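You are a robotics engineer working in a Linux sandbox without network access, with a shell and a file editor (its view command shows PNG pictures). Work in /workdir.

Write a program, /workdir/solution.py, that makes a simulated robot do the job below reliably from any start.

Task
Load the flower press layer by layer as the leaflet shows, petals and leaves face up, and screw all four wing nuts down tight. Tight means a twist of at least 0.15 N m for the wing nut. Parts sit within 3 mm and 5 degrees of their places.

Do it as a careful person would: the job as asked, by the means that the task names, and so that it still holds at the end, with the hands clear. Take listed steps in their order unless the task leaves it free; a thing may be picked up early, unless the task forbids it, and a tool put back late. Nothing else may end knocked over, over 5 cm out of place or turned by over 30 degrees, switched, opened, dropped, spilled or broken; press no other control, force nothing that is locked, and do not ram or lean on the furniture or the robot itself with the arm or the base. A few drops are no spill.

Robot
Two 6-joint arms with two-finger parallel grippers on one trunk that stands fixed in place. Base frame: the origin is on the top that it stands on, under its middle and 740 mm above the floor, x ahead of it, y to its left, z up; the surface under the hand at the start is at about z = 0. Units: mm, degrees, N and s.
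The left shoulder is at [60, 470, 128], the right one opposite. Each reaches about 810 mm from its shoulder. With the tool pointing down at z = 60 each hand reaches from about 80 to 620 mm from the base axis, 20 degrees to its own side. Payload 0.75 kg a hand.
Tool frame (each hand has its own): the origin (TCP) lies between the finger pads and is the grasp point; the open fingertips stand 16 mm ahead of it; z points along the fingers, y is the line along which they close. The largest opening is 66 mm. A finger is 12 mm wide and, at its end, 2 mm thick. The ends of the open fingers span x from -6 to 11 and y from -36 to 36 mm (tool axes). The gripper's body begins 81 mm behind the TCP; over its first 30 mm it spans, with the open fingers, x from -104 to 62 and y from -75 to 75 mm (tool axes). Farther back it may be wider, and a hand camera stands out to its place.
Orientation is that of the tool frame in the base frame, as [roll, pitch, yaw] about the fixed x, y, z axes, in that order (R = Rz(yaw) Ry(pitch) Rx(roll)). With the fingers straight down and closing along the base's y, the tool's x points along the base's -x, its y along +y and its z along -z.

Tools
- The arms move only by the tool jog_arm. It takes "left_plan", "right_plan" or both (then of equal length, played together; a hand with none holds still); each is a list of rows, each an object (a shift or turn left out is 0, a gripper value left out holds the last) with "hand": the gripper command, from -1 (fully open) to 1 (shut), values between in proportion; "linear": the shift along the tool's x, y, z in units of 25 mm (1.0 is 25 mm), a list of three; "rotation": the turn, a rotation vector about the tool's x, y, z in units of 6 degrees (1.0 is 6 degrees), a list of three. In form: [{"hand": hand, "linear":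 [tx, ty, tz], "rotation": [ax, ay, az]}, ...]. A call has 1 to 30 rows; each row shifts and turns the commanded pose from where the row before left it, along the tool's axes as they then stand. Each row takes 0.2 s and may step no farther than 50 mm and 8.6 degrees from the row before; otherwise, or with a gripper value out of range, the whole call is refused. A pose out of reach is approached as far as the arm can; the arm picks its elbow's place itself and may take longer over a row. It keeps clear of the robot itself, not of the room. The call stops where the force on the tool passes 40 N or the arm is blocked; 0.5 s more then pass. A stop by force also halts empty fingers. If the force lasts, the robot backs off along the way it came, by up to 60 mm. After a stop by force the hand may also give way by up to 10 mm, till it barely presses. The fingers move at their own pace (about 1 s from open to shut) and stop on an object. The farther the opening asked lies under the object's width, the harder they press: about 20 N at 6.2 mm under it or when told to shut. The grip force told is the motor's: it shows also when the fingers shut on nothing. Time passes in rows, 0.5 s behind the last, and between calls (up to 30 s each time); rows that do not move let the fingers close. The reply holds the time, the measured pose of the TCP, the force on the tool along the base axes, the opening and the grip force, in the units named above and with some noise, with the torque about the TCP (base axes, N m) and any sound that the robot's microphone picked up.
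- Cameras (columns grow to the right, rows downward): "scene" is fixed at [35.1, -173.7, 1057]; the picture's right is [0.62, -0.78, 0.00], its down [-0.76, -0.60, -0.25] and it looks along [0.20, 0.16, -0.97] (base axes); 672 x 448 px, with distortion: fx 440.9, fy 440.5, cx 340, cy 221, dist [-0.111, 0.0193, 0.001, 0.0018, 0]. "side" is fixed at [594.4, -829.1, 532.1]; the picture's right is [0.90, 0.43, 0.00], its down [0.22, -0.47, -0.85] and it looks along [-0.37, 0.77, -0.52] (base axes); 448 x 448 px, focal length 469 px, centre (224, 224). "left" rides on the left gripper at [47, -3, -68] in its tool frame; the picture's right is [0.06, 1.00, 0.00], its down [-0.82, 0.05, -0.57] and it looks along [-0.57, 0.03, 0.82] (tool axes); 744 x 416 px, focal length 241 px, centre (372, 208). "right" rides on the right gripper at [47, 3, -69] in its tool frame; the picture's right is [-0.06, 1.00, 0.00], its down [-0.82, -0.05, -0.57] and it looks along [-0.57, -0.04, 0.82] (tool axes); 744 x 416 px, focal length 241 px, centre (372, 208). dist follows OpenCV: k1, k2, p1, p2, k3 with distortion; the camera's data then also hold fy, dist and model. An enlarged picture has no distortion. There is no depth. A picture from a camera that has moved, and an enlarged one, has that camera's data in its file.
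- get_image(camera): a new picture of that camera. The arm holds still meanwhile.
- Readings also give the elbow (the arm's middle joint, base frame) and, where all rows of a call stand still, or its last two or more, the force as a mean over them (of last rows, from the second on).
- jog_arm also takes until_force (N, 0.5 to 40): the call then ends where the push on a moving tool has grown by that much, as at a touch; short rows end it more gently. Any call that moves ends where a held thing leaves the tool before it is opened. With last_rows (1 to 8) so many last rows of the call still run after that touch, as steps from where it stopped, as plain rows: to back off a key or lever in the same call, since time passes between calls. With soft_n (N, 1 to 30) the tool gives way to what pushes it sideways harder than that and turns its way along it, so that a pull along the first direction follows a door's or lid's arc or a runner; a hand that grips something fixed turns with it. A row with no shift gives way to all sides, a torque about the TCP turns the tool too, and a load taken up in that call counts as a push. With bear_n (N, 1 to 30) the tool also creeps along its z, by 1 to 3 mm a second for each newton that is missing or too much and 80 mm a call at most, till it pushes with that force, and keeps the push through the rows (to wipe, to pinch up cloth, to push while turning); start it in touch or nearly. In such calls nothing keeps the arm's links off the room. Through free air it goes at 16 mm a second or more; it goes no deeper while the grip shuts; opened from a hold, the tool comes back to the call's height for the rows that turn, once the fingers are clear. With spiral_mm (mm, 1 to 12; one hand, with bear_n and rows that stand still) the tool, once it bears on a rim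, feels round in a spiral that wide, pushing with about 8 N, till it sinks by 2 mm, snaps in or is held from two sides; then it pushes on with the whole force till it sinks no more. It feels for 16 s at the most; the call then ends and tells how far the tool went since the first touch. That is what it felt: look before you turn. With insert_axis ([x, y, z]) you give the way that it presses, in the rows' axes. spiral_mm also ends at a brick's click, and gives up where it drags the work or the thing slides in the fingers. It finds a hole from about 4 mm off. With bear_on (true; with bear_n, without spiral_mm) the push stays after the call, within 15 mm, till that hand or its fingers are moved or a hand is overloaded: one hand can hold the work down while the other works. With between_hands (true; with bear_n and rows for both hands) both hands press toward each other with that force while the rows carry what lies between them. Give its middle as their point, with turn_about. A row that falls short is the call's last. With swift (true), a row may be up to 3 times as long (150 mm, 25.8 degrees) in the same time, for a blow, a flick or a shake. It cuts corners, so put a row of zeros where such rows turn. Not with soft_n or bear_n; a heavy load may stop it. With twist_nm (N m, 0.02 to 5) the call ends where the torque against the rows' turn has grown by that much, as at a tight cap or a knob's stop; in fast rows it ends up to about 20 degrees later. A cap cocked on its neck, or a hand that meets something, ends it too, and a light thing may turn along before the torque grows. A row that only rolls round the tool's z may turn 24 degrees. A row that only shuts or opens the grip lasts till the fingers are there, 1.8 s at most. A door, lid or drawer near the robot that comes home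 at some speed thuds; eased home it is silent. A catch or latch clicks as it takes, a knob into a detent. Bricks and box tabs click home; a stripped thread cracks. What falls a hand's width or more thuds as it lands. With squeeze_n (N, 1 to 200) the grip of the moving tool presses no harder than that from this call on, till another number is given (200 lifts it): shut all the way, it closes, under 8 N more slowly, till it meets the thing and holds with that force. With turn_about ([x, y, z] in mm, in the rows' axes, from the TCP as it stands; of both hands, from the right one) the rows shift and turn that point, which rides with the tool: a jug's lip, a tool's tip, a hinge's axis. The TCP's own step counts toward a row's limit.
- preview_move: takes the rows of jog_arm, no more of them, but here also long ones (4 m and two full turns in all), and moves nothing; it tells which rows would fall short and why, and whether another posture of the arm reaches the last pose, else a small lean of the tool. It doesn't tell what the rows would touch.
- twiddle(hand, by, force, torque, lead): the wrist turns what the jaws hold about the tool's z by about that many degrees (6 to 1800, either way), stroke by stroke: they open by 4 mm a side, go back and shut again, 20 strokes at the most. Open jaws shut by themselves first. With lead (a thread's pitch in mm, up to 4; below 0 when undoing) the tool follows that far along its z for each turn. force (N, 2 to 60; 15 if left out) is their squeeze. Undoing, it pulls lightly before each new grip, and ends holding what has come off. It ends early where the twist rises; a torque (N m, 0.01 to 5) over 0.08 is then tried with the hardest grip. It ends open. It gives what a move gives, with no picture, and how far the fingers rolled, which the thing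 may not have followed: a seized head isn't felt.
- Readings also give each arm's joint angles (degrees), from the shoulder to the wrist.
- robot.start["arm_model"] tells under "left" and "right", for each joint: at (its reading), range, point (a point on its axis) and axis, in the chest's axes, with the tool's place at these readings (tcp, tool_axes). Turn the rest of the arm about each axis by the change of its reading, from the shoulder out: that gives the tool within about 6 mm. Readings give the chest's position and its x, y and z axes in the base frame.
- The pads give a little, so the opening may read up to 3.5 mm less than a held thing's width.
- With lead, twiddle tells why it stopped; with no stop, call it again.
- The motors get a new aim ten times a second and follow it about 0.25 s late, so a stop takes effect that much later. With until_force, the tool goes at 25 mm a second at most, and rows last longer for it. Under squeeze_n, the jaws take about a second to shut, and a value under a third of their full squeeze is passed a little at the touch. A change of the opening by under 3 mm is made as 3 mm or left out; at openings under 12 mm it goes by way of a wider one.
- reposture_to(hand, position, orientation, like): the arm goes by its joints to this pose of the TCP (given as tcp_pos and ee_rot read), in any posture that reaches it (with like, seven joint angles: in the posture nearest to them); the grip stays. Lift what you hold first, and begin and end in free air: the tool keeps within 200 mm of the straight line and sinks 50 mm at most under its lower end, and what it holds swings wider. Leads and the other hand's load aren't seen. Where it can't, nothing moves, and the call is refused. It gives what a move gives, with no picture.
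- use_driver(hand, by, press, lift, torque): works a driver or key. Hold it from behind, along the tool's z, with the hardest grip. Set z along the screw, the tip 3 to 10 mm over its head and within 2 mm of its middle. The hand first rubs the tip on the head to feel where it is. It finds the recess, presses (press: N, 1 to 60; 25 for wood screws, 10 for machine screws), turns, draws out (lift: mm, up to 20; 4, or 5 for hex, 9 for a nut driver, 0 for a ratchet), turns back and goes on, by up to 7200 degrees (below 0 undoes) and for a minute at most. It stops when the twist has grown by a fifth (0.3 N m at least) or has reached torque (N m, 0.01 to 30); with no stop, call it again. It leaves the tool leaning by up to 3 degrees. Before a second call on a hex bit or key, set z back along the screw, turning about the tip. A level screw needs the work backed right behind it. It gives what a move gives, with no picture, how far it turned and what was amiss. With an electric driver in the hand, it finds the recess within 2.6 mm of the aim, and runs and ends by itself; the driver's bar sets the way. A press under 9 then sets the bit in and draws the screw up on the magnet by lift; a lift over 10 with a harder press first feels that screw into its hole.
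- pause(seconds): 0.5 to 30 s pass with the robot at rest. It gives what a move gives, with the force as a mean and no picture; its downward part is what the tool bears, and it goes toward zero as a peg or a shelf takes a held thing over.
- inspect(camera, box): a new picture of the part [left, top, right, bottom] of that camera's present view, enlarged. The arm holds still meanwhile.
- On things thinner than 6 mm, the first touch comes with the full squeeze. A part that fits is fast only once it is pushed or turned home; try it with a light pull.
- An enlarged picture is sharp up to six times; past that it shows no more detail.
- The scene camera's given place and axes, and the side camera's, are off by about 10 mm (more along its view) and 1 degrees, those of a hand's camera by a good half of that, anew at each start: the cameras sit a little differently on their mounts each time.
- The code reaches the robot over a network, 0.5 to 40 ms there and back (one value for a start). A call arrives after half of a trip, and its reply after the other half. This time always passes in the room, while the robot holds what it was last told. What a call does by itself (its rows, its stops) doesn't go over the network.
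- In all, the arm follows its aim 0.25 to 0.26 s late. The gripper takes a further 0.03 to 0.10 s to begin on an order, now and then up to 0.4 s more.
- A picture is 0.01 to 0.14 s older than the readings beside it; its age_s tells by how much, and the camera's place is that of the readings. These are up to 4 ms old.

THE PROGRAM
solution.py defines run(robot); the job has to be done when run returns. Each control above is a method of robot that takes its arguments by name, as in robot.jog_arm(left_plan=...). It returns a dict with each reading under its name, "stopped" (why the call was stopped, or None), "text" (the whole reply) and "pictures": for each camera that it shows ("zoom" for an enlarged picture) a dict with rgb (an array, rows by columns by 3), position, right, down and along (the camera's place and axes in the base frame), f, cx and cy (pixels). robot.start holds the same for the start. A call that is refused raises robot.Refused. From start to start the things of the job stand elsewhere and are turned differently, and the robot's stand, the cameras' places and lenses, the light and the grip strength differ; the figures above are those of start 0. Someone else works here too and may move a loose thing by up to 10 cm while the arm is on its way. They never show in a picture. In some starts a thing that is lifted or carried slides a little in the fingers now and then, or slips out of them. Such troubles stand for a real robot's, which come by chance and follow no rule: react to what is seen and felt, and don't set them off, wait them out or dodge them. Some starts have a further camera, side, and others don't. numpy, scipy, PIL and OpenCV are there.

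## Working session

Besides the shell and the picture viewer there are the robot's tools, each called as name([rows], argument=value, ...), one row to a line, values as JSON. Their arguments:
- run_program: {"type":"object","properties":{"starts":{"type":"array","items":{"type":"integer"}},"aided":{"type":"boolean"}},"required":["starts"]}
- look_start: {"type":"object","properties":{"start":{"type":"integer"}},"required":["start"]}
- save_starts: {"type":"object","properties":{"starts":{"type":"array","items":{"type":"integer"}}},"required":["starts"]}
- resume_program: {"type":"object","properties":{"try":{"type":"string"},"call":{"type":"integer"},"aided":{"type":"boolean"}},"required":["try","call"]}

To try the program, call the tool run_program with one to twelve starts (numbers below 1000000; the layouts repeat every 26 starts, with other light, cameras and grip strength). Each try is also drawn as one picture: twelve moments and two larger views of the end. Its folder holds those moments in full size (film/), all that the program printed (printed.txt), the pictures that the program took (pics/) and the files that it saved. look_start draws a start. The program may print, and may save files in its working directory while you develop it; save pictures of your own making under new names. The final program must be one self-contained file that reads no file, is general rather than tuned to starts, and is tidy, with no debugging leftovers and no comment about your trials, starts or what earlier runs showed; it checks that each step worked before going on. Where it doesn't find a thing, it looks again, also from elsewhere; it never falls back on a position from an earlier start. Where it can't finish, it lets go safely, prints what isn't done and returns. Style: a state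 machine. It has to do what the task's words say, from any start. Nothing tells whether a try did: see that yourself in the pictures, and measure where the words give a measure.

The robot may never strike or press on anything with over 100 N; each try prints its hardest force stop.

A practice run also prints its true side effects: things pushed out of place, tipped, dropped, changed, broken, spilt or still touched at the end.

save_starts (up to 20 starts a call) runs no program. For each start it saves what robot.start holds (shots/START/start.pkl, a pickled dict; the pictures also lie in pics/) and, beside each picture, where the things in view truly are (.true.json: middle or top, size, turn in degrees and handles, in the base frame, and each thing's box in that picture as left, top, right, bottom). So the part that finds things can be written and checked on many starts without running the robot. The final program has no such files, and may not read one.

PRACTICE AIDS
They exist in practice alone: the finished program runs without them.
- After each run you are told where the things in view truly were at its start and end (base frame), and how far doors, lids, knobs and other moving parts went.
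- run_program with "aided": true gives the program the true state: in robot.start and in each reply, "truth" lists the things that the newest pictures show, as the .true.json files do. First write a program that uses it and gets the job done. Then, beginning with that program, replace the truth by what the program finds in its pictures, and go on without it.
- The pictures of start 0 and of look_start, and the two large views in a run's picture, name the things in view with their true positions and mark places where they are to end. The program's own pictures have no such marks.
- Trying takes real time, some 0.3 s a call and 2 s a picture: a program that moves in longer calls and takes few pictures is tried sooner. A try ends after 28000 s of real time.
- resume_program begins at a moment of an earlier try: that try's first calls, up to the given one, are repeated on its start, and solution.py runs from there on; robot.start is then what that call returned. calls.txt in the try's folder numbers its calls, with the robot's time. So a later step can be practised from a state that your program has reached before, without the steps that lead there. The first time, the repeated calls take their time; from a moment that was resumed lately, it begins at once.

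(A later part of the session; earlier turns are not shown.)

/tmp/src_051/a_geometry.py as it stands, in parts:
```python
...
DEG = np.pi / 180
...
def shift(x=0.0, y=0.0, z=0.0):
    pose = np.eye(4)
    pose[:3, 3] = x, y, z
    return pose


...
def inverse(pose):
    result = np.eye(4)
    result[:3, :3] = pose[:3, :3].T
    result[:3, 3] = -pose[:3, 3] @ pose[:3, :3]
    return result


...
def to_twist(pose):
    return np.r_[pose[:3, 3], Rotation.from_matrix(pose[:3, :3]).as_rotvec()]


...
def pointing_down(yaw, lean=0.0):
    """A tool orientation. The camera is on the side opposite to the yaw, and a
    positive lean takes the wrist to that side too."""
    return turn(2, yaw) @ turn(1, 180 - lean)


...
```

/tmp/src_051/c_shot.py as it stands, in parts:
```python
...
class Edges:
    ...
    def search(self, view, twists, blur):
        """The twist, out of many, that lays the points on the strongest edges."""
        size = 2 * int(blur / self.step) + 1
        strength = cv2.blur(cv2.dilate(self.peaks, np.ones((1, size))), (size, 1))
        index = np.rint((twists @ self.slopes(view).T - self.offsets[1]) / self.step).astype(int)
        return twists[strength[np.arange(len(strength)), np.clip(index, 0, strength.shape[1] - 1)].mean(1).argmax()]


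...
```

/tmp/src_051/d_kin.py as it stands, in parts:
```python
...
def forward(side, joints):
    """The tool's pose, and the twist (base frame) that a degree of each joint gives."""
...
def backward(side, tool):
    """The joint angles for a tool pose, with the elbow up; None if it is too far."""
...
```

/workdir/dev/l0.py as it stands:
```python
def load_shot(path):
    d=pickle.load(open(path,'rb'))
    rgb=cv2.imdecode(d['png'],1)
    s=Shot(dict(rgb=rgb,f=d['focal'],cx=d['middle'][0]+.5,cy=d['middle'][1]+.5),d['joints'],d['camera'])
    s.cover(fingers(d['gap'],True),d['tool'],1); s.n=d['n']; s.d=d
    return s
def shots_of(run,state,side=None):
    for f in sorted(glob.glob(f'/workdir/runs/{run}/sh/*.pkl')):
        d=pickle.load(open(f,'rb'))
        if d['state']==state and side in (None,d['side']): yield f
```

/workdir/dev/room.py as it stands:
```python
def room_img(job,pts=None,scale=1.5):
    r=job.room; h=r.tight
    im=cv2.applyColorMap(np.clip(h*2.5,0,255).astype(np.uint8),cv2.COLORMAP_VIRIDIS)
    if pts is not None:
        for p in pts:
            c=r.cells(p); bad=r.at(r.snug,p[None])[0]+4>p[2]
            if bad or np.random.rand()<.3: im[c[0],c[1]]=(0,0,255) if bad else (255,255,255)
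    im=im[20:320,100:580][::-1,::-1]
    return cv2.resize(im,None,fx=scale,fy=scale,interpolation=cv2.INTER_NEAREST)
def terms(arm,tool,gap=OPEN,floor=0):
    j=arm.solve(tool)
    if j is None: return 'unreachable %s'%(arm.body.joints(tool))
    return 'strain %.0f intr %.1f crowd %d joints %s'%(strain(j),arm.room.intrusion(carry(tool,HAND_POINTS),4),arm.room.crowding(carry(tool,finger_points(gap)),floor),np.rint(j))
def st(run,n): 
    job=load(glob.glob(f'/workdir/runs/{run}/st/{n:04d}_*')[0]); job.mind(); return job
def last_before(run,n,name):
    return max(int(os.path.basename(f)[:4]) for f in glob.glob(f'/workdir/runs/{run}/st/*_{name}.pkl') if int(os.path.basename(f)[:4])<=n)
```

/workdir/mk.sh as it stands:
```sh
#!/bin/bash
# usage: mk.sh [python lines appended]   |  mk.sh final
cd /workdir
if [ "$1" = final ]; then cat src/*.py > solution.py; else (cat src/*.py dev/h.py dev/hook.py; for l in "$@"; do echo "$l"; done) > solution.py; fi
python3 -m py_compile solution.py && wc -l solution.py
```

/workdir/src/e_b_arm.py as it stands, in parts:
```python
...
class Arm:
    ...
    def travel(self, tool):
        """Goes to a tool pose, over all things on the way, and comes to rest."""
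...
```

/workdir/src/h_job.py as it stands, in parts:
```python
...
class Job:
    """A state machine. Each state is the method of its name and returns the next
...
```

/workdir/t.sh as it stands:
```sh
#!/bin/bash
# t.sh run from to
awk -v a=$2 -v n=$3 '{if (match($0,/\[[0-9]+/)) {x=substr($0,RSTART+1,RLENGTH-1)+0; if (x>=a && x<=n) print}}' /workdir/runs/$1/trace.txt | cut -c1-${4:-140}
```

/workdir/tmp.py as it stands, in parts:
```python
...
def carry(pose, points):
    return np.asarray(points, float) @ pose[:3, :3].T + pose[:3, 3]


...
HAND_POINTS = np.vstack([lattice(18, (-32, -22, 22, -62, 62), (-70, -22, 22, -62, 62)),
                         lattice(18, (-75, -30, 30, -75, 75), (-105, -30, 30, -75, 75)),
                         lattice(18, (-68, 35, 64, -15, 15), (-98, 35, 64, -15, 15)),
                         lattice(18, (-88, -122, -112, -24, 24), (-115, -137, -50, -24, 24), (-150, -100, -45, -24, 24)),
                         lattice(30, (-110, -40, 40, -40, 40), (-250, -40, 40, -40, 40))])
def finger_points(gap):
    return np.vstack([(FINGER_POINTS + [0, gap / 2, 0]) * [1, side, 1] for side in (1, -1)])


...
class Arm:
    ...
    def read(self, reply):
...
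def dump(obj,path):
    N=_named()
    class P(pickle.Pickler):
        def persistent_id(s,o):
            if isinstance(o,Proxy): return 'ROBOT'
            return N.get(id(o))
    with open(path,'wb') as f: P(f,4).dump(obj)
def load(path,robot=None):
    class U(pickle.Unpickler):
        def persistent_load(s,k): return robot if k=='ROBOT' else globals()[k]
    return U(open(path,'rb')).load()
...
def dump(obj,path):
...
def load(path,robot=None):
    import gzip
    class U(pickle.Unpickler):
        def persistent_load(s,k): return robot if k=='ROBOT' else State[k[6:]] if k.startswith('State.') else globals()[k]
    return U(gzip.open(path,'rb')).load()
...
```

```bash
cd /workdir; grep -n "fell short\|fall short\|meet\|short" runs/051_start4/log.txt | cut -c1-420 | head -20; echo; grep -n "short\|meet" runs/051_start12/log.txt | cut -c1-420 | head
```

```text
745:745 jog_arm 1175.4 right 9 {} [67.8, -30.9, 51.9] [87.1, 18.4, 0.0, 100.5, 5.0, 54.0, 139.5] [0.4, 1.0, 3.4] [-0.25, -0.07, 0.04] 45.0 0.1 right hand out of reach, approached as far as the arm can: row 7 (row 7: the arm would meet the robot's body; short by 3.0 mm and 0.0 degrees)
747:747 jog_arm 1178.5 right 9 {} [68.0, -33.0, 48.5] [87.1, 18.6, 0.0, 100.8, 5.0, 54.0, 139.4] [-0.3, -2.2, -1.5] [0.27, -0.08, 0.0] 45.0 0.1 right hand out of reach, approached as far as the arm can: row 1 (row 1: the arm would meet the robot's body; short by 12.0 mm and 0.0 degrees)
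748:748 jog_arm 1180.2 right 9 {} [68.0, -30.8, 61.2] [87.1, 17.4, 0.0, 99.9, 5.1, 55.3, 139.7] [1.1, 3.4, 3.4] [-0.25, -0.04, 0.05] 45.0 0.2 right hand out of reach, approached as far as the arm can: row 6 (row 6: the arm would meet the robot's body; short by 7.0 mm and 0.0 degrees)
751:751 jog_arm 1183.3 right 9 {} [67.7, -32.7, 53.2] [87.1, 17.9, 0.0, 100.9, 5.1, 54.0, 139.6] [0.2, -3.9, 1.4] [0.28, 0.0, -0.05] 45.0 0.0 right hand out of reach, approached as far as the arm can: row 1 (row 1: the arm would meet the robot's body; short by 6.0 mm and 0.0 degrees)
1123:1123 jog_arm 1873.4 right 9 {} [69.0, -32.1, 50.7] [87.0, 18.2, 0.0, 101.0, 5.0, 53.4, 139.3] [0.5, 1.4, 4.6] [-0.32, 0.01, 0.06] 44.6 0.0 right hand out of reach, approached as far as the arm can: row 6 (row 6: the arm would meet the robot's body; short by 5.0 mm and 0.0 degrees)
1124:1124 jog_arm 1874.2 right 9 {} [68.7, -32.2, 50.5] [87.1, 18.2, 0.0, 101.1, 5.0, 53.4, 139.3] [0.0, 1.5, 1.2] [0.14, -0.01, 0.03] 44.6 0.0 right hand out of reach, approached as far as the arm can: row 1 (row 1: the arm would meet the robot's body; short by 10.0 mm and 0.0 degrees)
1125:1125 jog_arm 1874.9 right 9 {} [68.7, -32.4, 50.3] [87.1, 18.2, 0.0, 101.1, 5.0, 53.4, 139.3] [0.5, 1.3, 1.1] [0.11, -0.08, 0.01] 44.6 0.2 right hand out of reach, approached as far as the arm can: row 1 (row 1: the arm would meet the robot's body; short by 15.0 mm and 0.0 degrees)
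1126:1126 jog_arm 1875.6 right 9 {} [68.6, -32.5, 50.2] [87.1, 18.2, 0.0, 101.1, 5.0, 53.4, 139.3] [0.3, 1.7, 1.6] [0.14, -0.05, 0.03] 44.6 0.1 right hand out of reach, approached as far as the arm can: row 1 (row 1: the arm would meet the robot's body; short by 15.0 mm and 0.0 degrees)
1127:1127 jog_arm 1876.3 right 9 {} [68.7, -32.5, 49.9] [87.1, 18.2, 0.0, 101.1, 5.0, 53.4, 139.3] [0.4, -0.1, 0.5] [0.28, -0.05, 0.01] 44.6 0.1 right hand out of reach, approached as far as the arm can: row 1 (row 1: the arm would meet the robot's body; short by 15.0 mm and 0.0 degrees)
1128:1128 jog_arm 1877.1 right 9 {} [68.7, -32.6, 49.8] [87.1, 18.2, 0.0, 101.1, 5.0, 53.4, 139.3] [0.9, 0.3, 0.2] [0.23, -0.06, 0.0] 44.6 0.2 right hand out of reach, approached as far as the arm can: row 1 (row 1: the arm would meet the robot's body; short by 16.0 mm and 0.0 degrees)
1130:1130 jog_arm 1878.7 right 9 {} [66.2, -29.7, 60.4] [87.3, 18.0, 0.0, 99.1, 5.1, 56.2, 139.8] [0.5, 5.9, 1.6] [-0.27, 0.02, 0.05] 44.6 0.1 right hand out of reach, approached as far as the arm can: row 5 (row 5: the arm would meet the robot's body; short by 7.0 mm and 0.0 degrees)
1165:1165 jog_arm 1937.1 right 9 {} [66.9, -31.9, 62.2] [87.3, 17.3, 0.0, 99.9, 4.8, 55.7, 139.9] [-0.6, -0.1, 4.0] [-0.14, -0.08, 0.01] 44.6 0.1 right hand out of reach, approached as far as the arm can: row 5 (row 5: the arm would meet the robot's body; short by 8.0 mm and 0.0 degrees)
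1166:1166 jog_arm 1938.6 right 9 {} [66.9, -29.7, 62.4] [87.3, 17.6, 0.0, 99.3, 4.8, 55.9, 140.0] [0.2, 1.5, 4.2] [-0.29, -0.01, 0.06] 44.6 0.0 right hand out of reach, approached as far as the arm can: row 5 (row 5: the arm would meet the robot's body; short by 5.0 mm and 0.0 degrees)
1201:1201 jog_arm 1993.8 right 9 {} [61.5, -24.6, 63.0] [90.0, 21.6, 0.0, 92.4, -0.4, 64.4, -34.3] [-0.3, 2.3, 3.7] [-0.29, 0.02, -0.02] 44.6 0.0 right hand out of reach, approached as far as the arm can: row 5 (row 5: the arm would meet the robot's body; short by 9.0 mm and 0.0 degrees)
1202:1202 jog_arm 1995.3 right 9 {} [61.5, -23.6, 64.9] [90.0, 21.7, 0.0, 92.0, -0.4, 64.8, -34.3] [0.2, 2.2, 3.5] [-0.26, 0.04, -0.01] 44.6 0.1 right hand out of reach, approached as far as the arm can: row 5 (row 5: the arm would meet the robot's body; short by 6.0 mm and 0.0 degrees)
1239:1239 jog_arm 2055.6 right 9 {} [64.9, -24.3, 64.6] [85.8, 15.5, 0.0, 103.0, 10.5, 49.1, -43.9] [0.7, 2.3, 4.1] [-0.3, 0.0, 0.05] 44.6 0.1 right hand out of reach, approached as far as the arm can: row 5 (row 5: the arm would meet the robot's body; short by 9.0 mm and 0.0 degrees)
1240:1240 jog_arm 2057.2 right 9 {} [63.4, -25.7, 64.3] [85.8, 15.5, 0.0, 103.2, 10.9, 49.3, -44.7] [0.0, 1.7, 4.0] [-0.28, -0.01, 0.09] 44.6 0.1 right hand out of reach, approached as far as the arm can: row 5 (row 5: the arm would meet the robot's body; short by 5.0 mm and 0.0 degrees)

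931:931 jog_arm 1470.9 right 9 {} [85.0, 9.3, 51.1] [88.7, 27.4, 0.0, 85.5, -4.6, 63.5, 130.7] [0.4, 2.3, 3.6] [-0.19, 0.07, -0.04] 45.6 0.0 right hand out of reach, approached as far as the arm can: row 7 (row 7: the arm would meet the robot's body; short by 4.0 mm and 0.0 degrees)
932:932 jog_arm 1472.6 right 9 {} [83.4, 6.1, 51.9] [88.9, 27.0, 0.0, 86.0, -4.6, 63.8, 130.9] [0.9, 2.5, 3.5] [-0.17, -0.01, -0.01] 45.6 0.1 right hand out of reach, approached as far as the arm can: row 6 (row 6: the arm would meet the robot's body; short by 3.0 mm and 0.0 degrees)
934:934 jog_arm 1476.9 right 9 {} [84.6, 5.6, 50.2] [88.8, 27.2, 0.0, 86.0, -4.5, 63.9, 131.0] [0.3, 1.3, 2.9] [-0.23, 0.05, -0.02] 45.6 0.1 right hand out of reach, approached as far as the arm can: row 7 (row 7: the arm would meet the robot's body; short by 4.0 mm and 0.0 degrees)
935:935 jog_arm 1478.8 right 9 {} [83.7, 5.7, 50.3] [88.8, 27.2, 0.0, 85.9, -4.5, 63.9, 131.1] [-0.3, 1.7, 3.5] [-0.21, 0.04, -0.02] 45.6 0.0 right hand out of reach, approached as far as the arm can: row 7 (row 7: the arm would meet the robot's body; short by 3.0 mm and 0.0 degrees)
938:938 jog_arm 1482.9 right 9 {} [84.0, 3.3, 47.7] [88.9, 27.2, 0.0, 86.5, -4.7, 63.7, 132.3] [-0.1, 4.7, 2.5] [-0.23, -0.05, 0.03] 45.6 0.2 right hand out of reach, approached as far as the arm can: row 6 (row 6: the arm would meet the robot's body; short by 4.0 mm and 0.0 degrees)
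939:939 jog_arm 1484.8 right 9 {} [84.0, 6.8, 51.3] [88.9, 27.3, 0.0, 85.7, -4.6, 64.0, 132.0] [0.6, 1.2, 3.5] [-0.19, 0.03, -0.01] 45.6 0.1 right hand out of reach, approached as far as the arm can: row 7 (row 7: the arm would meet the robot's body; short by 4.0 mm and 0.0 degrees)
1145:1145 jog_arm 1836.8 right 9 {} [78.4, 9.6, 63.6] [89.5, 26.9, 0.0, 83.8, -4.5, 66.3, -47.9] [-0.5, 1.5, 3.6] [-0.2, 0.08, -0.07] 44.6 0.1 right hand out of reach, approached as far as the arm can: row 1 (row 1: the arm would meet the robot's body; short by 3.0 mm and 0.0 degrees)
1146:1146 jog_arm 1838.3 right 9 {} [78.1, 11.3, 64.2] [89.5, 27.3, 0.0, 83.0, -4.5, 67.1, -47.8] [0.8, 0.8, 4.0] [-0.23, 0.0, -0.02] 44.6 0.1 right hand out of reach, approached as far as the arm can: row 5 (row 5: the arm would meet the robot's body; short by 9.0 mm and 0.0 degrees)
1405:1405 jog_arm 2276.2 right 9 {} [84.2, 5.1, 49.5] [88.8, 27.4, 0.0, 85.7, -4.4, 64.4, 131.1] [0.1, 2.6, 4.0] [-0.19, 0.13, -0.06] 44.6 0.0 right hand out of reach, approached as far as the arm can: row 6 (row 6: the arm would meet the robot's body; short by 4.0 mm and 0.0 degrees)
1406:1406 jog_arm 2277.9 right 9 {} [83.6, 6.8, 51.4] [88.9, 27.4, 0.0, 85.5, -4.7, 64.4, 131.1] [0.7, 1.5, 4.9] [-0.18, 0.0, -0.05] 44.6 0.1 right hand out of reach, approached as far as the arm can: row 6 (row 6: the arm would meet the robot's body; short by 3.0 mm and 0.0 degrees)
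```

```bash
cd /workdir; ./t.sh 051_start4 740 760 200; ./t.sh 051_start4 1120 1131 200; awk '$1>=744 && $1<=753' runs/051_start4/log.txt | cut -c1-200; awk '$1>=1123 && $1<=1131' runs/051_start4/log.txt | cut -c1-200
```

```text
    [743] pick wing_nut s=0.96 n=223 (77.7 -44.9 6.8 y-145.6 t89.4) 
    [750] pick wing_nut s=0.96 n=302 (77.6 -44.5 7.7 y-145.4 t89.6) 
[751 1183s] !! TROUBLE the arm fell short
[751 1183s] == RECOVER right L9 C4 N0 (231.1 -60.4 1.0 y163.8 t0.0)
[754 1186s] == FIND_PRESS right L9 C4 N0 (231.1 -60.4 1.0 y163.8 t0.0)
    [1122] pick wing_nut s=0.97 n=214 (77.5 -44.8 6.8 y-145.6 t89.4) 
    [1129] pick wing_nut s=0.95 n=302 (78.0 -44.6 8.1 y-145.5 t89.7) 
[1130 1879s] !! TROUBLE the arm fell short
[1130 1879s] == RECOVER right L9 C4 N3 (230.4 -60.7 1.2 y162.6 t0.0)
744 jog_arm 1173.5 right 9 {} [68.3, -32.1, 45.4] [87.2, 18.6, 0.0, 101.4, 4.8, 52.6, 139.7] [0.6, 1.6, 4.2] [-0.3, -0.03, 0.04] 45.0 0.0
745 jog_arm 1175.4 right 9 {} [67.8, -30.9, 51.9] [87.1, 18.4, 0.0, 100.5, 5.0, 54.0, 139.5] [0.4, 1.0, 3.4] [-0.25, -0.07, 0.04] 45.0 0.1 right hand out of reach, approached as far as the arm can: ro
746 jog_arm 1177.7 right 9 {} [68.1, -31.3, 48.7] [87.1, 18.6, 0.0, 100.8, 5.0, 53.6, 139.4] [-0.5, 2.3, 4.7] [-0.24, -0.07, 0.01] 45.0 0.1
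747 jog_arm 1178.5 right 9 {} [68.0, -33.0, 48.5] [87.1, 18.6, 0.0, 100.8, 5.0, 54.0, 139.4] [-0.3, -2.2, -1.5] [0.27, -0.08, 0.0] 45.0 0.1 right hand out of reach, approached as far as the arm can: r
748 jog_arm 1180.2 right 9 {} [68.0, -30.8, 61.2] [87.1, 17.4, 0.0, 99.9, 5.1, 55.3, 139.7] [1.1, 3.4, 3.4] [-0.25, -0.04, 0.05] 45.0 0.2 right hand out of reach, approached as far as the arm can: row
749 jog_arm 1182.5 right 9 {} [67.8, -32.0, 54.6] [87.1, 17.7, 0.0, 100.9, 5.1, 53.9, 139.5] [0.3, 2.0, 3.6] [-0.24, -0.05, 0.1] 45.0 0.2
750 inspect 1182.5 right 0 {}      
751 jog_arm 1183.3 right 9 {} [67.7, -32.7, 53.2] [87.1, 17.9, 0.0, 100.9, 5.1, 54.0, 139.6] [0.2, -3.9, 1.4] [0.28, 0.0, -0.05] 45.0 0.0 right hand out of reach, approached as far as the arm can: row
752 jog_arm 1184.1 right 1 {} [67.7, -32.8, 53.1] [87.1, 17.9, 0.0, 100.9, 5.1, 54.0, 139.6] [0.2, -3.3, 1.6] [0.27, 0.03, -0.03] 45.0 0.0
753 jog_arm 1185.6 right 5 {} [67.6, -30.4, 104.1] [87.1, 15.5, 0.0, 93.7, 4.6, 65.6, 140.7] [-0.4, 0.8, -5.5] [0.23, 0.03, -0.04] 45.0 0.0
1123 jog_arm 1873.4 right 9 {} [69.0, -32.1, 50.7] [87.0, 18.2, 0.0, 101.0, 5.0, 53.4, 139.3] [0.5, 1.4, 4.6] [-0.32, 0.01, 0.06] 44.6 0.0 right hand out of reach, approached as far as the arm can: ro
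1124 jog_arm 1874.2 right 9 {} [68.7, -32.2, 50.5] [87.1, 18.2, 0.0, 101.1, 5.0, 53.4, 139.3] [0.0, 1.5, 1.2] [0.14, -0.01, 0.03] 44.6 0.0 right hand out of reach, approached as far as the arm can: ro
1125 jog_arm 1874.9 right 9 {} [68.7, -32.4, 50.3] [87.1, 18.2, 0.0, 101.1, 5.0, 53.4, 139.3] [0.5, 1.3, 1.1] [0.11, -0.08, 0.01] 44.6 0.2 right hand out of reach, approached as far as the arm can: ro
1126 jog_arm 1875.6 right 9 {} [68.6, -32.5, 50.2] [87.1, 18.2, 0.0, 101.1, 5.0, 53.4, 139.3] [0.3, 1.7, 1.6] [0.14, -0.05, 0.03] 44.6 0.1 right hand out of reach, approached as far as the arm can: ro
1127 jog_arm 1876.3 right 9 {} [68.7, -32.5, 49.9] [87.1, 18.2, 0.0, 101.1, 5.0, 53.4, 139.3] [0.4, -0.1, 0.5] [0.28, -0.05, 0.01] 44.6 0.1 right hand out of reach, approached as far as the arm can: r
1128 jog_arm 1877.1 right 9 {} [68.7, -32.6, 49.8] [87.1, 18.2, 0.0, 101.1, 5.0, 53.4, 139.3] [0.9, 0.3, 0.2] [0.23, -0.06, 0.0] 44.6 0.2 right hand out of reach, approached as far as the arm can: row
1129 inspect 1877.1 right 0 {}      
1130 jog_arm 1878.7 right 9 {} [66.2, -29.7, 60.4] [87.3, 18.0, 0.0, 99.1, 5.1, 56.2, 139.8] [0.5, 5.9, 1.6] [-0.27, 0.02, 0.05] 44.6 0.1 right hand out of reach, approached as far as the arm can: row
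1131 jog_arm 1879.4 right 1 {} [66.1, -29.8, 60.3] [87.3, 18.0, 0.0, 99.1, 5.1, 56.2, 139.8] [0.3, 4.5, 1.9] [-0.3, 0.03, 0.06] 44.6 0.0
```

```bash
cd /workdir; cat > dev/exp.py <<'EOF'
def run(robot):
    import json,re
    job=Job(robot); arm=job.right
    arm.opening=45
    arm.travel(shift(250,-150,120)@pointing_down(90))
    def preview(poses):
        rows=[]; cur=forward('right',arm.aim)[0]
        for T in poses:
            s=to_twist(inverse(cur)@T); rows.append({'linear':(s[:3]/25).tolist(),'rotation':(s[3:]/DEG/6).tolist()}); cur=T
        return robot.preview_move(right_plan=rows)
    r=preview([shift(200,-100,17)@pointing_down(90),shift(20,0,17)@pointing_down(90)])
    print({k:v for k,v in r.items() if k!='pictures'})
    r=preview([shift(200,-100,17)@pointing_down(90)])
    print({k:v for k,v in r.items() if k!='pictures'})
    out=[]
    for b in (-90,-45,0,30):
      for z in (17,60,150):
        for yaw,lean in ((0,0),(45,0),(90,0),(135,0),(180,0),(225,0),(270,0),(180,25),(0,-25)):
            O=pointing_down(yaw,lean); d=np.array([np.cos(b*DEG),np.sin(b*DEG),0])
            first=shift(*(d*170+[0,0,z]))@O
            j=backward('right',first)
            if j is None: continue
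            way=[forward('right',q)[0] for q in np.linspace(arm.aim,j,7)[1:]]
            poses=way+[shift(*(d*r+[0,0,z]))@O for r in range(160,20,-6)]
            try: t=preview(poses)['text']
            except robot.Refused as e: t='REF '+str(e)
            out.append((b,z,yaw,lean,t))
    json.dump(out,open('prev.json','w'))
EOF
./mk.sh "$(cat dev/exp.py)"
```

```text
2266 solution.py
```

run_program(starts=[4], aided=true)

```text
start 4: the program ran to its end; ended at 10 s after 113 calls; force stops 0; side effects: none; picture: runs/052_start4/film.png
truly, at the start (base frame, mm): press base middle [336.0, 77.0, 37.0], turned 159.0 degrees; press card middle [256.0, 234.0, 18.0], turned 1.0 degrees; blotter middle [427.0, 332.0, 17.0], turned 1.0 degrees; press card middle [251.0, 324.0, 18.0], turned 3.0 degrees; blotter middle [419.0, 512.0, 17.0], turned 4.0 degrees; press card middle [247.0, 414.0, 18.0], turned 4.0 degrees; blotter middle [431.0, 242.0, 17.0], turned 4.0 degrees; press card middle [243.0, 504.0, 18.0], turned 1.0 degrees; press pad middle [423.0, 422.0, 19.0], turned 3.0 degrees; top board middle [448.0, -100.0, 19.0], turned 106.0 degrees; collar middle [162.0, 166.0, 5.0], turned -81.0 degrees; collar middle [282.0, -87.0, 5.0], turned 96.0 degrees; collar middle [87.0, -199.0, 5.0], turned -6.0 degrees; collar middle [364.0, -218.0, 5.0], turned -79.0 degrees; wing nut middle [73.0, -39.0, 7.0], turned -145.0 degrees; wing nut middle [308.0, -129.0, 7.0], turned 87.0 degrees
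truly, at the end (base frame, mm): press base middle [336.0, 77.0, 37.0], turned 159.0 degrees; press card middle [256.0, 234.0, 18.0], turned 1.0 degrees; blotter middle [427.0, 332.0, 17.0], turned 1.0 degrees; press card middle [251.0, 324.0, 18.0], turned 3.0 degrees; blotter middle [419.0, 512.0, 17.0], turned 4.0 degrees; press card middle [247.0, 414.0, 18.0], turned 4.0 degrees; blotter middle [431.0, 242.0, 17.0], turned 4.0 degrees; press card middle [243.0, 504.0, 18.0], turned 1.0 degrees; press pad middle [423.0, 422.0, 19.0], turned 3.0 degrees; top board middle [448.0, -100.0, 19.0], turned 106.0 degrees; collar middle [162.0, 166.0, 5.0], turned -81.0 degrees; collar middle [282.0, -87.0, 5.0], turned 96.0 degrees; collar middle [87.0, -199.0, 5.0], turned -6.0 degrees; collar middle [364.0, -218.0, 5.0], turned -79.0 degrees; wing nut middle [73.0, -39.0, 7.0], turned -145.0 degrees; wing nut middle [308.0, -129.0, 7.0], turned 87.0 degrees
 [0.0, 9.0]}, {'name': 'wing nut', 'centre': [73.0, -39.0, 7.0], 'size': [33.0, 14.0, 19.0], 'yaw': -145.0, 'tilt': 90, 'foot_top_z': [0.0, 14.0]}, {'name': 'wing nut', 'centre': [308.0, -129.0, 7.0], 'size': [33.0, 14.0, 19.0], 'yaw': 87.0, 'tilt': 90, 'foot_top_z': [0.0, 14.0]}]}
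{'stopped': None, 'text': 'every row is in reach', 'every row is in reach': '', 'truth': [{'name': 'press base', 'centre': [336.0, 77.0, 37.0], 'size': [152.0, 84.0, 73.0], 'yaw': 159.0, 'tilt': 0, 'foot_top_z': [0.0, 73.0]}, {'name': 'press card', 'centre': [256.0, 234.0, 18.0], 'size': [146.0, 60.0, 3.0], 'yaw': 1.0, 'tilt': 0, 'foot_top_z': [16.0, 19.0]}, {'name': 'blotter', 'centre': [427.0, 332.0, 17.0], 'size': [146.0, 60.0, 2.0], 'yaw': 1.0, 'tilt': 0, 'foot_top_z': [16.0, 18.0]}, {'name': 'press card', 'centre': [251.0, 324.0, 18.0], 'size': [146.0, 60.0, 3.0], 'yaw': 3.0, 'tilt': 0, 'foot_top_z': [16.0, 19.0]}, {'name': 'blotter', 'centre': [419.0, 512.0, 17.0], 'size': [146.0, 60.0, 2.0], 'yaw': 4.0, 'tilt': 0, 'foot_top_z': [16.0, 18.0]}, {'name': 'press card', 'centre': [247.0, 414.0, 18.0], 'size': [146.0, 60.0, 3.0], 'yaw': 4.0, 'tilt': 0, 'foot_top_z': [16.0, 19.0]}, {'name': 'blotter', 'centre': [431.0, 242.0, 17.0], 'size': [146.0, 60.0, 2.0], 'yaw': 4.0, 'tilt': 0, 'foot_top_z': [16.0, 18.0]}, {'name': 'press card', 'centre': [243.0, 504.0, 18.0], 'size': [146.0, 60.0, 3.0], 'yaw': 1.0, 'tilt': 0, 'foot_top_z': [16.0, 19.0]}, {'name': 'press pad', 'centre': [423.0, 422.0, 19.0], 'size': [146.0, 60.0, 5.0], 'yaw': 3.0, 'tilt': 0, 'foot_top_z': [16.0, 21.0]}, {'name': 'top board', 'centre': [448.0, -100.0, 19.0], 'size': [150.0, 82.0, 38.0], 'yaw': 106.0, 'tilt': 0, 'foot_top_z': [0.0, 38.0]}, {'name': 'collar', 'centre': [162.0, 166.0, 5.0], 'size': [18.0, 18.0, 9.0], 'yaw': -81.0, 'tilt': 0, 'foot_top_z': [0.0, 9.0]}, {'name': 'collar', 'centre': [282.0, -87.0, 5.0], 'size': [18.0, 18.0, 9.0], 'yaw': 96.0, 'tilt': 0, 'foot_top_z': [0.0, 9.0]}, {'name': 'collar', 'centre': [87.0, -199.0, 5.0], 'size': [18.0, 18.0, 9.0], 'yaw': -6.0, 'tilt': 0, 'foot_top_z':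 [0.0, 9.0]}, {'name': 'collar', 'centre': [364.0, -218.0, 5.0], 'size': [18.0, 18.0, 9.0], 'yaw': -79.0, 'tilt': 0, 'foot_top_z': [0.0, 9.0]}, {'name': 'wing nut', 'centre': [73.0, -39.0, 7.0], 'size': [33.0, 14.0, 19.0], 'yaw': -145.0, 'tilt': 90, 'foot_top_z': [0.0, 14.0]}, {'name': 'wing nut', 'centre': [308.0, -129.0, 7.0], 'size': [33.0, 14.0, 19.0], 'yaw': 87.0, 'tilt': 90, 'foot_top_z': [0.0, 14.0]}]}
```

```bash
cd /workdir; head -c 900 runs/052_start4/printed.txt; echo; python3 - <<'EOF'
import json,re
out=json.load(open('/workdir/runs/052_start4/prev.json'))
print(out[0]); print(out[4])
import collections
tab=collections.OrderedDict()
for b,z,yaw,lean,t in out:
    m=re.search(r"row (\d+): ([^;]*); short by ([\d.]+)",t)
    if m:
        k=int(m[1]); r=160-6*(k-7)+float(m[3]); s='%4.0f%s'%(r,'' if 'body' in m[2] else '?') if k>6 else ' way'
    else: s='  --'
    tab.setdefault((b,z),[]).append(s)
print('        0 45 90 135 180 225 270 (180,25) (0,-25)')
for k,v in tab.items(): print(k,*v)
EOF
```

```text
{'stopped': None, 'text': "right hand would fall short: row 2 (row 2: the arm would meet the robot's body; short by 90.0 mm and 0.0 degrees; no clear posture reaches the last pose from here)", 'right hand would fall short': "row 2 (row 2: the arm would meet the robot's body; short by 90.0 mm and 0.0 degrees; no clear posture reaches the last pose from here)", 'truth': [{'name': 'press base', 'centre': [336.0, 77.0, 37.0], 'size': [152.0, 84.0, 73.0], 'yaw': 159.0, 'tilt': 0, 'foot_top_z': [0.0, 73.0]}, {'name': 'press card', 'centre': [256.0, 234.0, 18.0], 'size': [146.0, 60.0, 3.0], 'yaw': 1.0, 'tilt': 0, 'foot_top_z': [16.0, 19.0]}, {'name': 'blotter', 'centre': [427.0, 332.0, 17.0], 'size': [146.0, 60.0, 2.0], 'yaw': 1.0, 'tilt': 0, 'foot_top_z': [16.0,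 18.0]}, {'name': 'press card', 'centre': [251.0, 324.0, 18.0], 'size': [146.0, 60.0, 3.0], 'yaw': 3.0, 'tilt': 0, 'foot_top_z': [16.0
[-90, 17, 0, 0, "right hand would fall short: row 17, 18, 19, 20, 21, 22, 23, 24, 25, 26, 27, 28, 29, 30 (row 17: the arm would meet the robot's body; short by 7.0 mm and 0.0 degrees; no clear posture reaches the last pose from here)"]
[-90, 17, 180, 0, "right hand would fall short: row 17, 18, 19, 20, 21, 22, 23, 24, 25, 26, 27, 28, 29, 30 (row 17: the arm would meet the robot's body; short by 6.0 mm and 0.0 degrees; no clear posture reaches the last pose from here)"]
        0 45 90 135 180 225 270 (180,25) (0,-25)
(-90, 17)  107   94  134   94  106   94   89  104  103
(-90, 60)   95   82  130   94   95   77   78   80   80
(-90, 150)   68   82   49  112   67   83   48   47   50
(-45, 17)   94  106   94  123   95  107  114?   80   81
(-45, 60)   77   86   69  112   73   87  119?   77   78
(-45, 150)   38   58   52   80   62   60  120?   --   31
(0, 17)   88   93  106   94  122   94  107   56   56
(0, 60)   67   76   82   70  108   73   90?   58   59
(0, 150)   37   32   51   28   78   30   90?   --   --
(30, 17)   83   88  100  110   87  117  108?   70   72
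(30, 60)   72   64   82   85   87   99  108?   72   75
(30, 150)   35   --   55   44   75   --  109?
```

```bash
cd /workdir; ./mk.sh >/dev/null; cat > dev/t2.py <<'EOF'
import json,re
out=json.load(open('/workdir/runs/052_start4/prev.json'))
B=[]
for b,z,yaw,lean,t in out:
    m=re.search(r"row (\d+): ([^;]*); short by ([\d.]+)",t)
    if m and 'body' in m[2]:
        r=160-6*(int(m[1])-7)+float(m[3]); d=np.array([np.cos(b*DEG),np.sin(b*DEG),0])
        T=shift(*(d*r+[0,0,z]))@pointing_down(yaw,lean); B.append((b,z,yaw,lean,r,T))
P=np.vstack([HAND_POINTS,finger_points(45)])
def dist(T,R,H,x0=0,flat=True):
    p=carry(T,P); rad=np.hypot(p[:,0]-x0,p[:,1])
    return np.hypot(np.maximum(rad-R,0),np.maximum(p[:,2]-H,0)).min()
best=[]
for R in (0,10,20,30,40,50):
  for H in range(60,170,10):
    for x0 in (-12,0):
        d=np.array([dist(x[5],R,H,x0) for x in B]); best.append((d.std(),R,H,x0,d.mean(),d.min(),d.max()))
for x in sorted(best)[:6]: print(np.round(x,1))
_,R,H,x0,*_=sorted(best)[0]
for x in B:
    if x[1]<100: print(x[:5],round(dist(x[5],R,H,x0)),end=' | ')
print()
for x in B:
    if x[1]==17: print(x[:4],carry(inverse(x[5]),[[0,0,0],[0,0,128]]).round().tolist())
EOF
cat solution.py dev/l0.py dev/room.py dev/t2.py > tmp.py && python3 tmp.py
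```

```text
[  3.7  50.  160.    0.    0.8   0.   22.2]
[  4.6  50.  150.    0.    1.1   0.   28.2]
[  5.5  50.  160.  -12.    1.6   0.   28.8]
[  5.6  50.  140.    0.    1.7   0.   34.1]
[  5.7  40.  160.    0.    1.9   0.   29.5]
[  6.3  50.  150.  -12.    1.9   0.   32.9]
(-90, 17, 0, 0, 107.0) 0 | (-90, 17, 45, 0, 94.0) 0 | (-90, 17, 90, 0, 134.0) 0 | (-90, 17, 135, 0, 94.0) 0 | (-90, 17, 180, 0, 106.0) 0 | (-90, 17, 225, 0, 94.0) 0 | (-90, 17, 270, 0, 89.0) 0 | (-90, 17, 180, 25, 104.0) 0 | (-90, 17, 0, -25, 103.0) 0 | (-90, 60, 0, 0, 95.0) 0 | (-90, 60, 45, 0, 82.0) 0 | (-90, 60, 90, 0, 130.0) 0 | (-90, 60, 135, 0, 94.0) 0 | (-90, 60, 180, 0, 95.0) 0 | (-90, 60, 225, 0, 77.0) 0 | (-90, 60, 270, 0, 78.0) 0 | (-90, 60, 180, 25, 80.0) 0 | (-90, 60, 0, -25, 80.0) 0 | (-45, 17, 0, 0, 94.0) 0 | (-45, 17, 45, 0, 106.0) 0 | (-45, 17, 90, 0, 94.0) 0 | (-45, 17, 135, 0, 123.0) 0 | (-45, 17, 180, 0, 95.0) 0 | (-45, 17, 225, 0, 107.0) 0 | (-45, 17, 180, 25, 80.0) 0 | (-45, 17, 0, -25, 81.0) 1 | (-45, 60, 0, 0, 77.0) 0 | (-45, 60, 45, 0, 86.0) 0 | (-45, 60, 90, 0, 69.0) 0 | (-45, 60, 135, 0, 112.0) 0 | (-45, 60, 180, 0, 73.0) 0 | (-45, 60, 225, 0, 87.0) 0 | (-45, 60, 180, 25, 77.0) 0 | (-45, 60, 0, -25, 78.0) 0 | (0, 17, 0, 0, 88.0) 0 | (0, 17, 45, 0, 93.0) 0 | (0, 17, 90, 0, 106.0) 0 | (0, 17, 135, 0, 94.0) 0 | (0, 17, 180, 0, 122.0) 0 | (0, 17, 225, 0, 94.0) 0 | (0, 17, 270, 0, 107.0) 0 | (0, 17, 180, 25, 56.0) 0 | (0, 17, 0, -25, 56.0) 0 | (0, 60, 0, 0, 67.0) 0 | (0, 60, 45, 0, 76.0) 0 | (0, 60, 90, 0, 82.0) 0 | (0, 60, 135, 0, 70.0) 0 | (0, 60, 180, 0, 108.0) 0 | (0, 60, 225, 0, 73.0) 0 | (0, 60, 180, 25, 58.0) 2 | (0, 60, 0, -25, 59.0) 0 | (30, 17, 0, 0, 83.0) 0 | (30, 17, 45, 0, 88.0) 0 | (30, 17, 90, 0, 100.0) 0 | (30, 17, 135, 0, 110.0) 0 | (30, 17, 180, 0, 87.0) 0 | (30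, 17, 225, 0, 117.0) 0 | (30, 17, 180, 25, 70.0) 0 | (30, 17, 0, -25, 72.0) 0 | (30, 60, 0, 0, 72.0) 0 | (30, 60, 45, 0, 64.0) 0 | (30, 60, 90, 0, 82.0) 0 | (30, 60, 135, 0, 85.0) 0 | (30, 60, 180, 0, 87.0) 0 | (30, 60, 225, 0, 99.0) 0 | (30, 60, 180, 25, 72.0) 5 | (30, 60, 0, -25, 75.0) 0 | 
(-90, 17, 0, 0) [[0.0, 107.0, 17.0], [-0.0, 107.0, -111.0]]
(-90, 17, 45, 0) [[-66.0, 66.0, 17.0], [-66.0, 66.0, -111.0]]
(-90, 17, 90, 0) [[-134.0, 0.0, 17.0], [-134.0, 0.0, -111.0]]
(-90, 17, 135, 0) [[-66.0, -66.0, 17.0], [-66.0, -66.0, -111.0]]
(-90, 17, 180, 0) [[-0.0, -106.0, 17.0], [-0.0, -106.0, -111.0]]
(-90, 17, 225, 0) [[66.0, -66.0, 17.0], [66.0, -66.0, -111.0]]
(-90, 17, 270, 0) [[89.0, -0.0, 17.0], [89.0, -0.0, -111.0]]
(-90, 17, 180, 25) [[7.0, -104.0, 15.0], [-47.0, -104.0, -101.0]]
(-90, 17, 0, -25) [[-7.0, 103.0, 15.0], [47.0, 103.0, -101.0]]
(-45, 17, 0, 0) [[66.0, 66.0, 17.0], [66.0, 66.0, -111.0]]
(-45, 17, 45, 0) [[0.0, 106.0, 17.0], [0.0, 106.0, -111.0]]
(-45, 17, 90, 0) [[-66.0, 66.0, 17.0], [-66.0, 66.0, -111.0]]
(-45, 17, 135, 0) [[-123.0, 0.0, 17.0], [-123.0, 0.0, -111.0]]
(-45, 17, 180, 0) [[-67.0, -67.0, 17.0], [-67.0, -67.0, -111.0]]
(-45, 17, 225, 0) [[-0.0, -107.0, 17.0], [-0.0, -107.0, -111.0]]
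(-45, 17, 180, 25) [[-44.0, -57.0, 39.0], [-98.0, -57.0, -77.0]]
(-45, 17, 0, -25) [[45.0, 57.0, 40.0], [99.0, 57.0, -76.0]]
(0, 17, 0, 0) [[88.0, 0.0, 17.0], [88.0, 0.0, -111.0]]
(0, 17, 45, 0) [[66.0, 66.0, 17.0], [66.0, 66.0, -111.0]]
(0, 17, 90, 0) [[0.0, 106.0, 17.0], [-0.0, 106.0, -111.0]]
(0, 17, 135, 0) [[-66.0, 66.0, 17.0], [-66.0, 66.0, -111.0]]
(0, 17, 180, 0) [[-122.0, 0.0, 17.0], [-122.0, 0.0, -111.0]]
(0, 17, 225, 0) [[-66.0, -66.0, 17.0], [-66.0, -66.0, -111.0]]
(0, 17, 270, 0) [[-0.0, -107.0, 17.0], [-0.0, -107.0, -111.0]]
(0, 17, 180, 25) [[-44.0, 0.0, 39.0], [-98.0, 0.0, -77.0]]
(0, 17, 0, -25) [[44.0, 0.0, 39.0], [98.0, 0.0, -77.0]]
(30, 17, 0, 0) [[72.0, -41.0, 17.0], [72.0, -41.0, -111.0]]
(30, 17, 45, 0) [[85.0, 23.0, 17.0], [85.0, 23.0, -111.0]]
(30, 17, 90, 0) [[50.0, 87.0, 17.0], [50.0, 87.0, -111.0]]
(30, 17, 135, 0) [[-28.0, 106.0, 17.0], [-28.0, 106.0, -111.0]]
(30, 17, 180, 0) [[-75.0, 44.0, 17.0], [-75.0, 44.0, -111.0]]
(30, 17, 225, 0) [[-113.0, -30.0, 17.0], [-113.0, -30.0, -111.0]]
(30, 17, 180, 25) [[-48.0, 35.0, 41.0], [-102.0, 35.0, -75.0]]
(30, 17, 0, -25) [[49.0, -36.0, 42.0], [103.0, -36.0, -74.0]]
```

```bash
cd /workdir; python3 - <<'EOF'
s=open('dev/t2.py').read()
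s=s[:s.index('best=[]')]+'''
for H in range(40,170,10):
    d=np.array([dist(x[5],0,H) for x in B]); lo=np.array([x[1]<100 for x in B]); print(H,d.mean().round(1),d.std().round(1),d.min().round(),d.max().round(),'low',d[lo].min().round(),d[lo].max().round())
for x in B:
    if x[0] in(0,-90): 
        p=carry(x[5],P); dd=np.hypot(np.hypot(p[:,0],p[:,1]),np.maximum(p[:,2]-128,0)); print(x[:5],round(dd.min()),P[dd.argmin()].round(),carry(inverse(x[5]),[0,0,128]).round())
'''
open('dev/t2.py','w').write(s)
EOF
cat solution.py dev/l0.py dev/room.py dev/t2.py > tmp.py && python3 tmp.py
```

```text
40 68.7 25.5 38.0 134.0 low 38.0 109.0
50 63.7 23.0 37.0 127.0 low 37.0 99.0
60 58.7 20.8 34.0 121.0 low 34.0 89.0
70 53.1 19.6 27.0 115.0 low 27.0 79.0
80 47.4 18.7 23.0 109.0 low 23.0 70.0
90 43.0 17.4 16.0 103.0 low 16.0 60.0
100 39.5 16.1 8.0 98.0 low 8.0 55.0
110 36.4 15.3 6.0 92.0 low 6.0 55.0
120 32.9 15.2 6.0 86.0 low 6.0 55.0
130 29.7 15.5 3.0 79.0 low 3.0 55.0
140 27.5 15.2 3.0 73.0 low 3.0 51.0
150 25.8 14.6 3.0 68.0 low 3.0 51.0
160 24.0 14.1 2.0 64.0 low 2.0 51.0
(-90, 17, 0, 0, 107.0) 32 [  0.  75. -75.] [  -0.  107. -111.]
(-90, 17, 45, 0, 94.0) 37 [-30.  58. -75.] [ -66.   66. -111.]
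(-90, 17, 90, 0, 134.0) 8 [-133.    8. -108.] [-134.    0. -111.]
(-90, 17, 135, 0, 94.0) 37 [-30. -58. -75.] [ -66.  -66. -111.]
(-90, 17, 180, 0, 106.0) 31 [  0. -75. -75.] [  -0. -106. -111.]
(-90, 17, 225, 0, 94.0) 37 [ 30. -58. -75.] [  66.  -66. -111.]
(-90, 17, 270, 0, 89.0) 25 [ 64.   0. -68.] [  89.   -0. -111.]
(-90, 17, 180, 25, 104.0) 29 [-30. -75. -75.] [ -47. -104. -101.]
(-90, 17, 0, -25, 103.0) 28 [ 30.  75. -75.] [  47.  103. -101.]
(-90, 60, 0, 0, 95.0) 21 [  0.  75. -75.] [ -0.  95. -68.]
(-90, 60, 45, 0, 82.0) 29 [-30.  58. -75.] [-58.  58. -68.]
(-90, 60, 90, 0, 130.0) 23 [-122.    8.  -88.] [-130.    0.  -68.]
(-90, 60, 135, 0, 94.0) 38 [-30. -58. -75.] [-66. -66. -68.]
(-90, 60, 180, 0, 95.0) 21 [  0. -75. -75.] [ -0. -95. -68.]
(-90, 60, 225, 0, 77.0) 26 [ 30. -58. -75.] [ 54. -54. -68.]
(-90, 60, 270, 0, 78.0) 14 [ 64.   0. -68.] [ 78.  -0. -68.]
(-90, 60, 180, 25, 80.0) 14 [-30. -75. -75.] [-29. -80. -62.]
(-90, 60, 0, -25, 80.0) 14 [ 30.  75. -75.] [ 29.  80. -62.]
(-90, 150, 0, 0, 68.0) 40 [-0. 35. -1.] [ 0. 68. 22.]
(-90, 150, 45, 0, 82.0) 59 [-14.  42. -13.] [-58.  58.  22.]
(-90, 150, 90, 0, 49.0) 52 [-5. 23.  8.] [-49.   0.  22.]
(-90, 150, 135, 0, 112.0) 81 [-22. -62. -32.] [-79. -79.  22.]
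(-90, 150, 180, 0, 67.0) 39 [ -0. -35.  -1.] [ -0. -67.  22.]
(-90, 150, 225, 0, 83.0) 58 [ 11. -35.  -1.] [ 59. -59.  22.]
(-90, 150, 270, 0, 48.0) 45 [  9. -22.  16.] [48. -0. 22.]
(-90, 150, 180, 25, 47.0) 21 [ 10. -30.   8.] [  9. -47.  20.]
(-90, 150, 0, -25, 50.0) 24 [-5. 30.  8.] [-9. 50. 20.]
(0, 17, 0, 0, 88.0) 24 [ 64.   0. -68.] [  88.    0. -111.]
(0, 17, 45, 0, 93.0) 36 [  40.   40. -110.] [  66.   66. -111.]
(0, 17, 90, 0, 106.0) 31 [  0.  75. -75.] [  -0.  106. -111.]
(0, 17, 135, 0, 94.0) 37 [-30.  58. -75.] [ -66.   66. -111.]
(0, 17, 180, 0, 122.0) 8 [-122.    8.  -88.] [-122.    0. -111.]
(0, 17, 225, 0, 94.0) 37 [-30. -58. -75.] [ -66.  -66. -111.]
(0, 17, 270, 0, 107.0) 32 [  0. -75. -75.] [  -0. -107. -111.]
(0, 17, 180, 25, 56.0) 20 [-96.   8. -95.] [-98.   0. -77.]
(0, 17, 0, -25, 56.0) 27 [ 64.   0. -68.] [ 98.   0. -77.]
(0, 60, 0, 0, 67.0) 3 [ 64.   0. -68.] [ 67.   0. -68.]
(0, 60, 45, 0, 76.0) 25 [ 30.  58. -75.] [ 54.  54. -68.]
(0, 60, 90, 0, 82.0) 10 [  0.  75. -75.] [ -0.  82. -68.]
(0, 60, 135, 0, 70.0) 22 [-30.  42. -75.] [-49.  49. -68.]
(0, 60, 180, 0, 108.0) 22 [-112.    8.  -88.] [-108.    0.  -68.]
(0, 60, 225, 0, 73.0) 24 [-30. -58. -75.] [-52. -52. -68.]
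(0, 60, 180, 25, 58.0) 52 [-22.  -9. -32.] [-81.   0. -37.]
(0, 60, 0, -25, 59.0) 36 [ 64.   0. -68.] [ 82.   0. -37.]
(0, 150, 0, 0, 37.0) 36 [ 9. 22. 16.] [37.  0. 22.]
(0, 150, 45, 0, 32.0) 15 [ 9. 22. 16.] [23. 23. 22.]
(0, 150, 90, 0, 51.0) 26 [-1. 30.  8.] [ 0. 51. 22.]
(0, 150, 135, 0, 28.0) 20 [-1. 22. 16.] [-20.  20.  22.]
(0, 150, 180, 0, 78.0) 77 [-10.  24.  -5.] [-78.   0.  22.]
(0, 150, 225, 0, 30.0) 21 [ -3. -23.  12.] [-21. -21.  22.]
```

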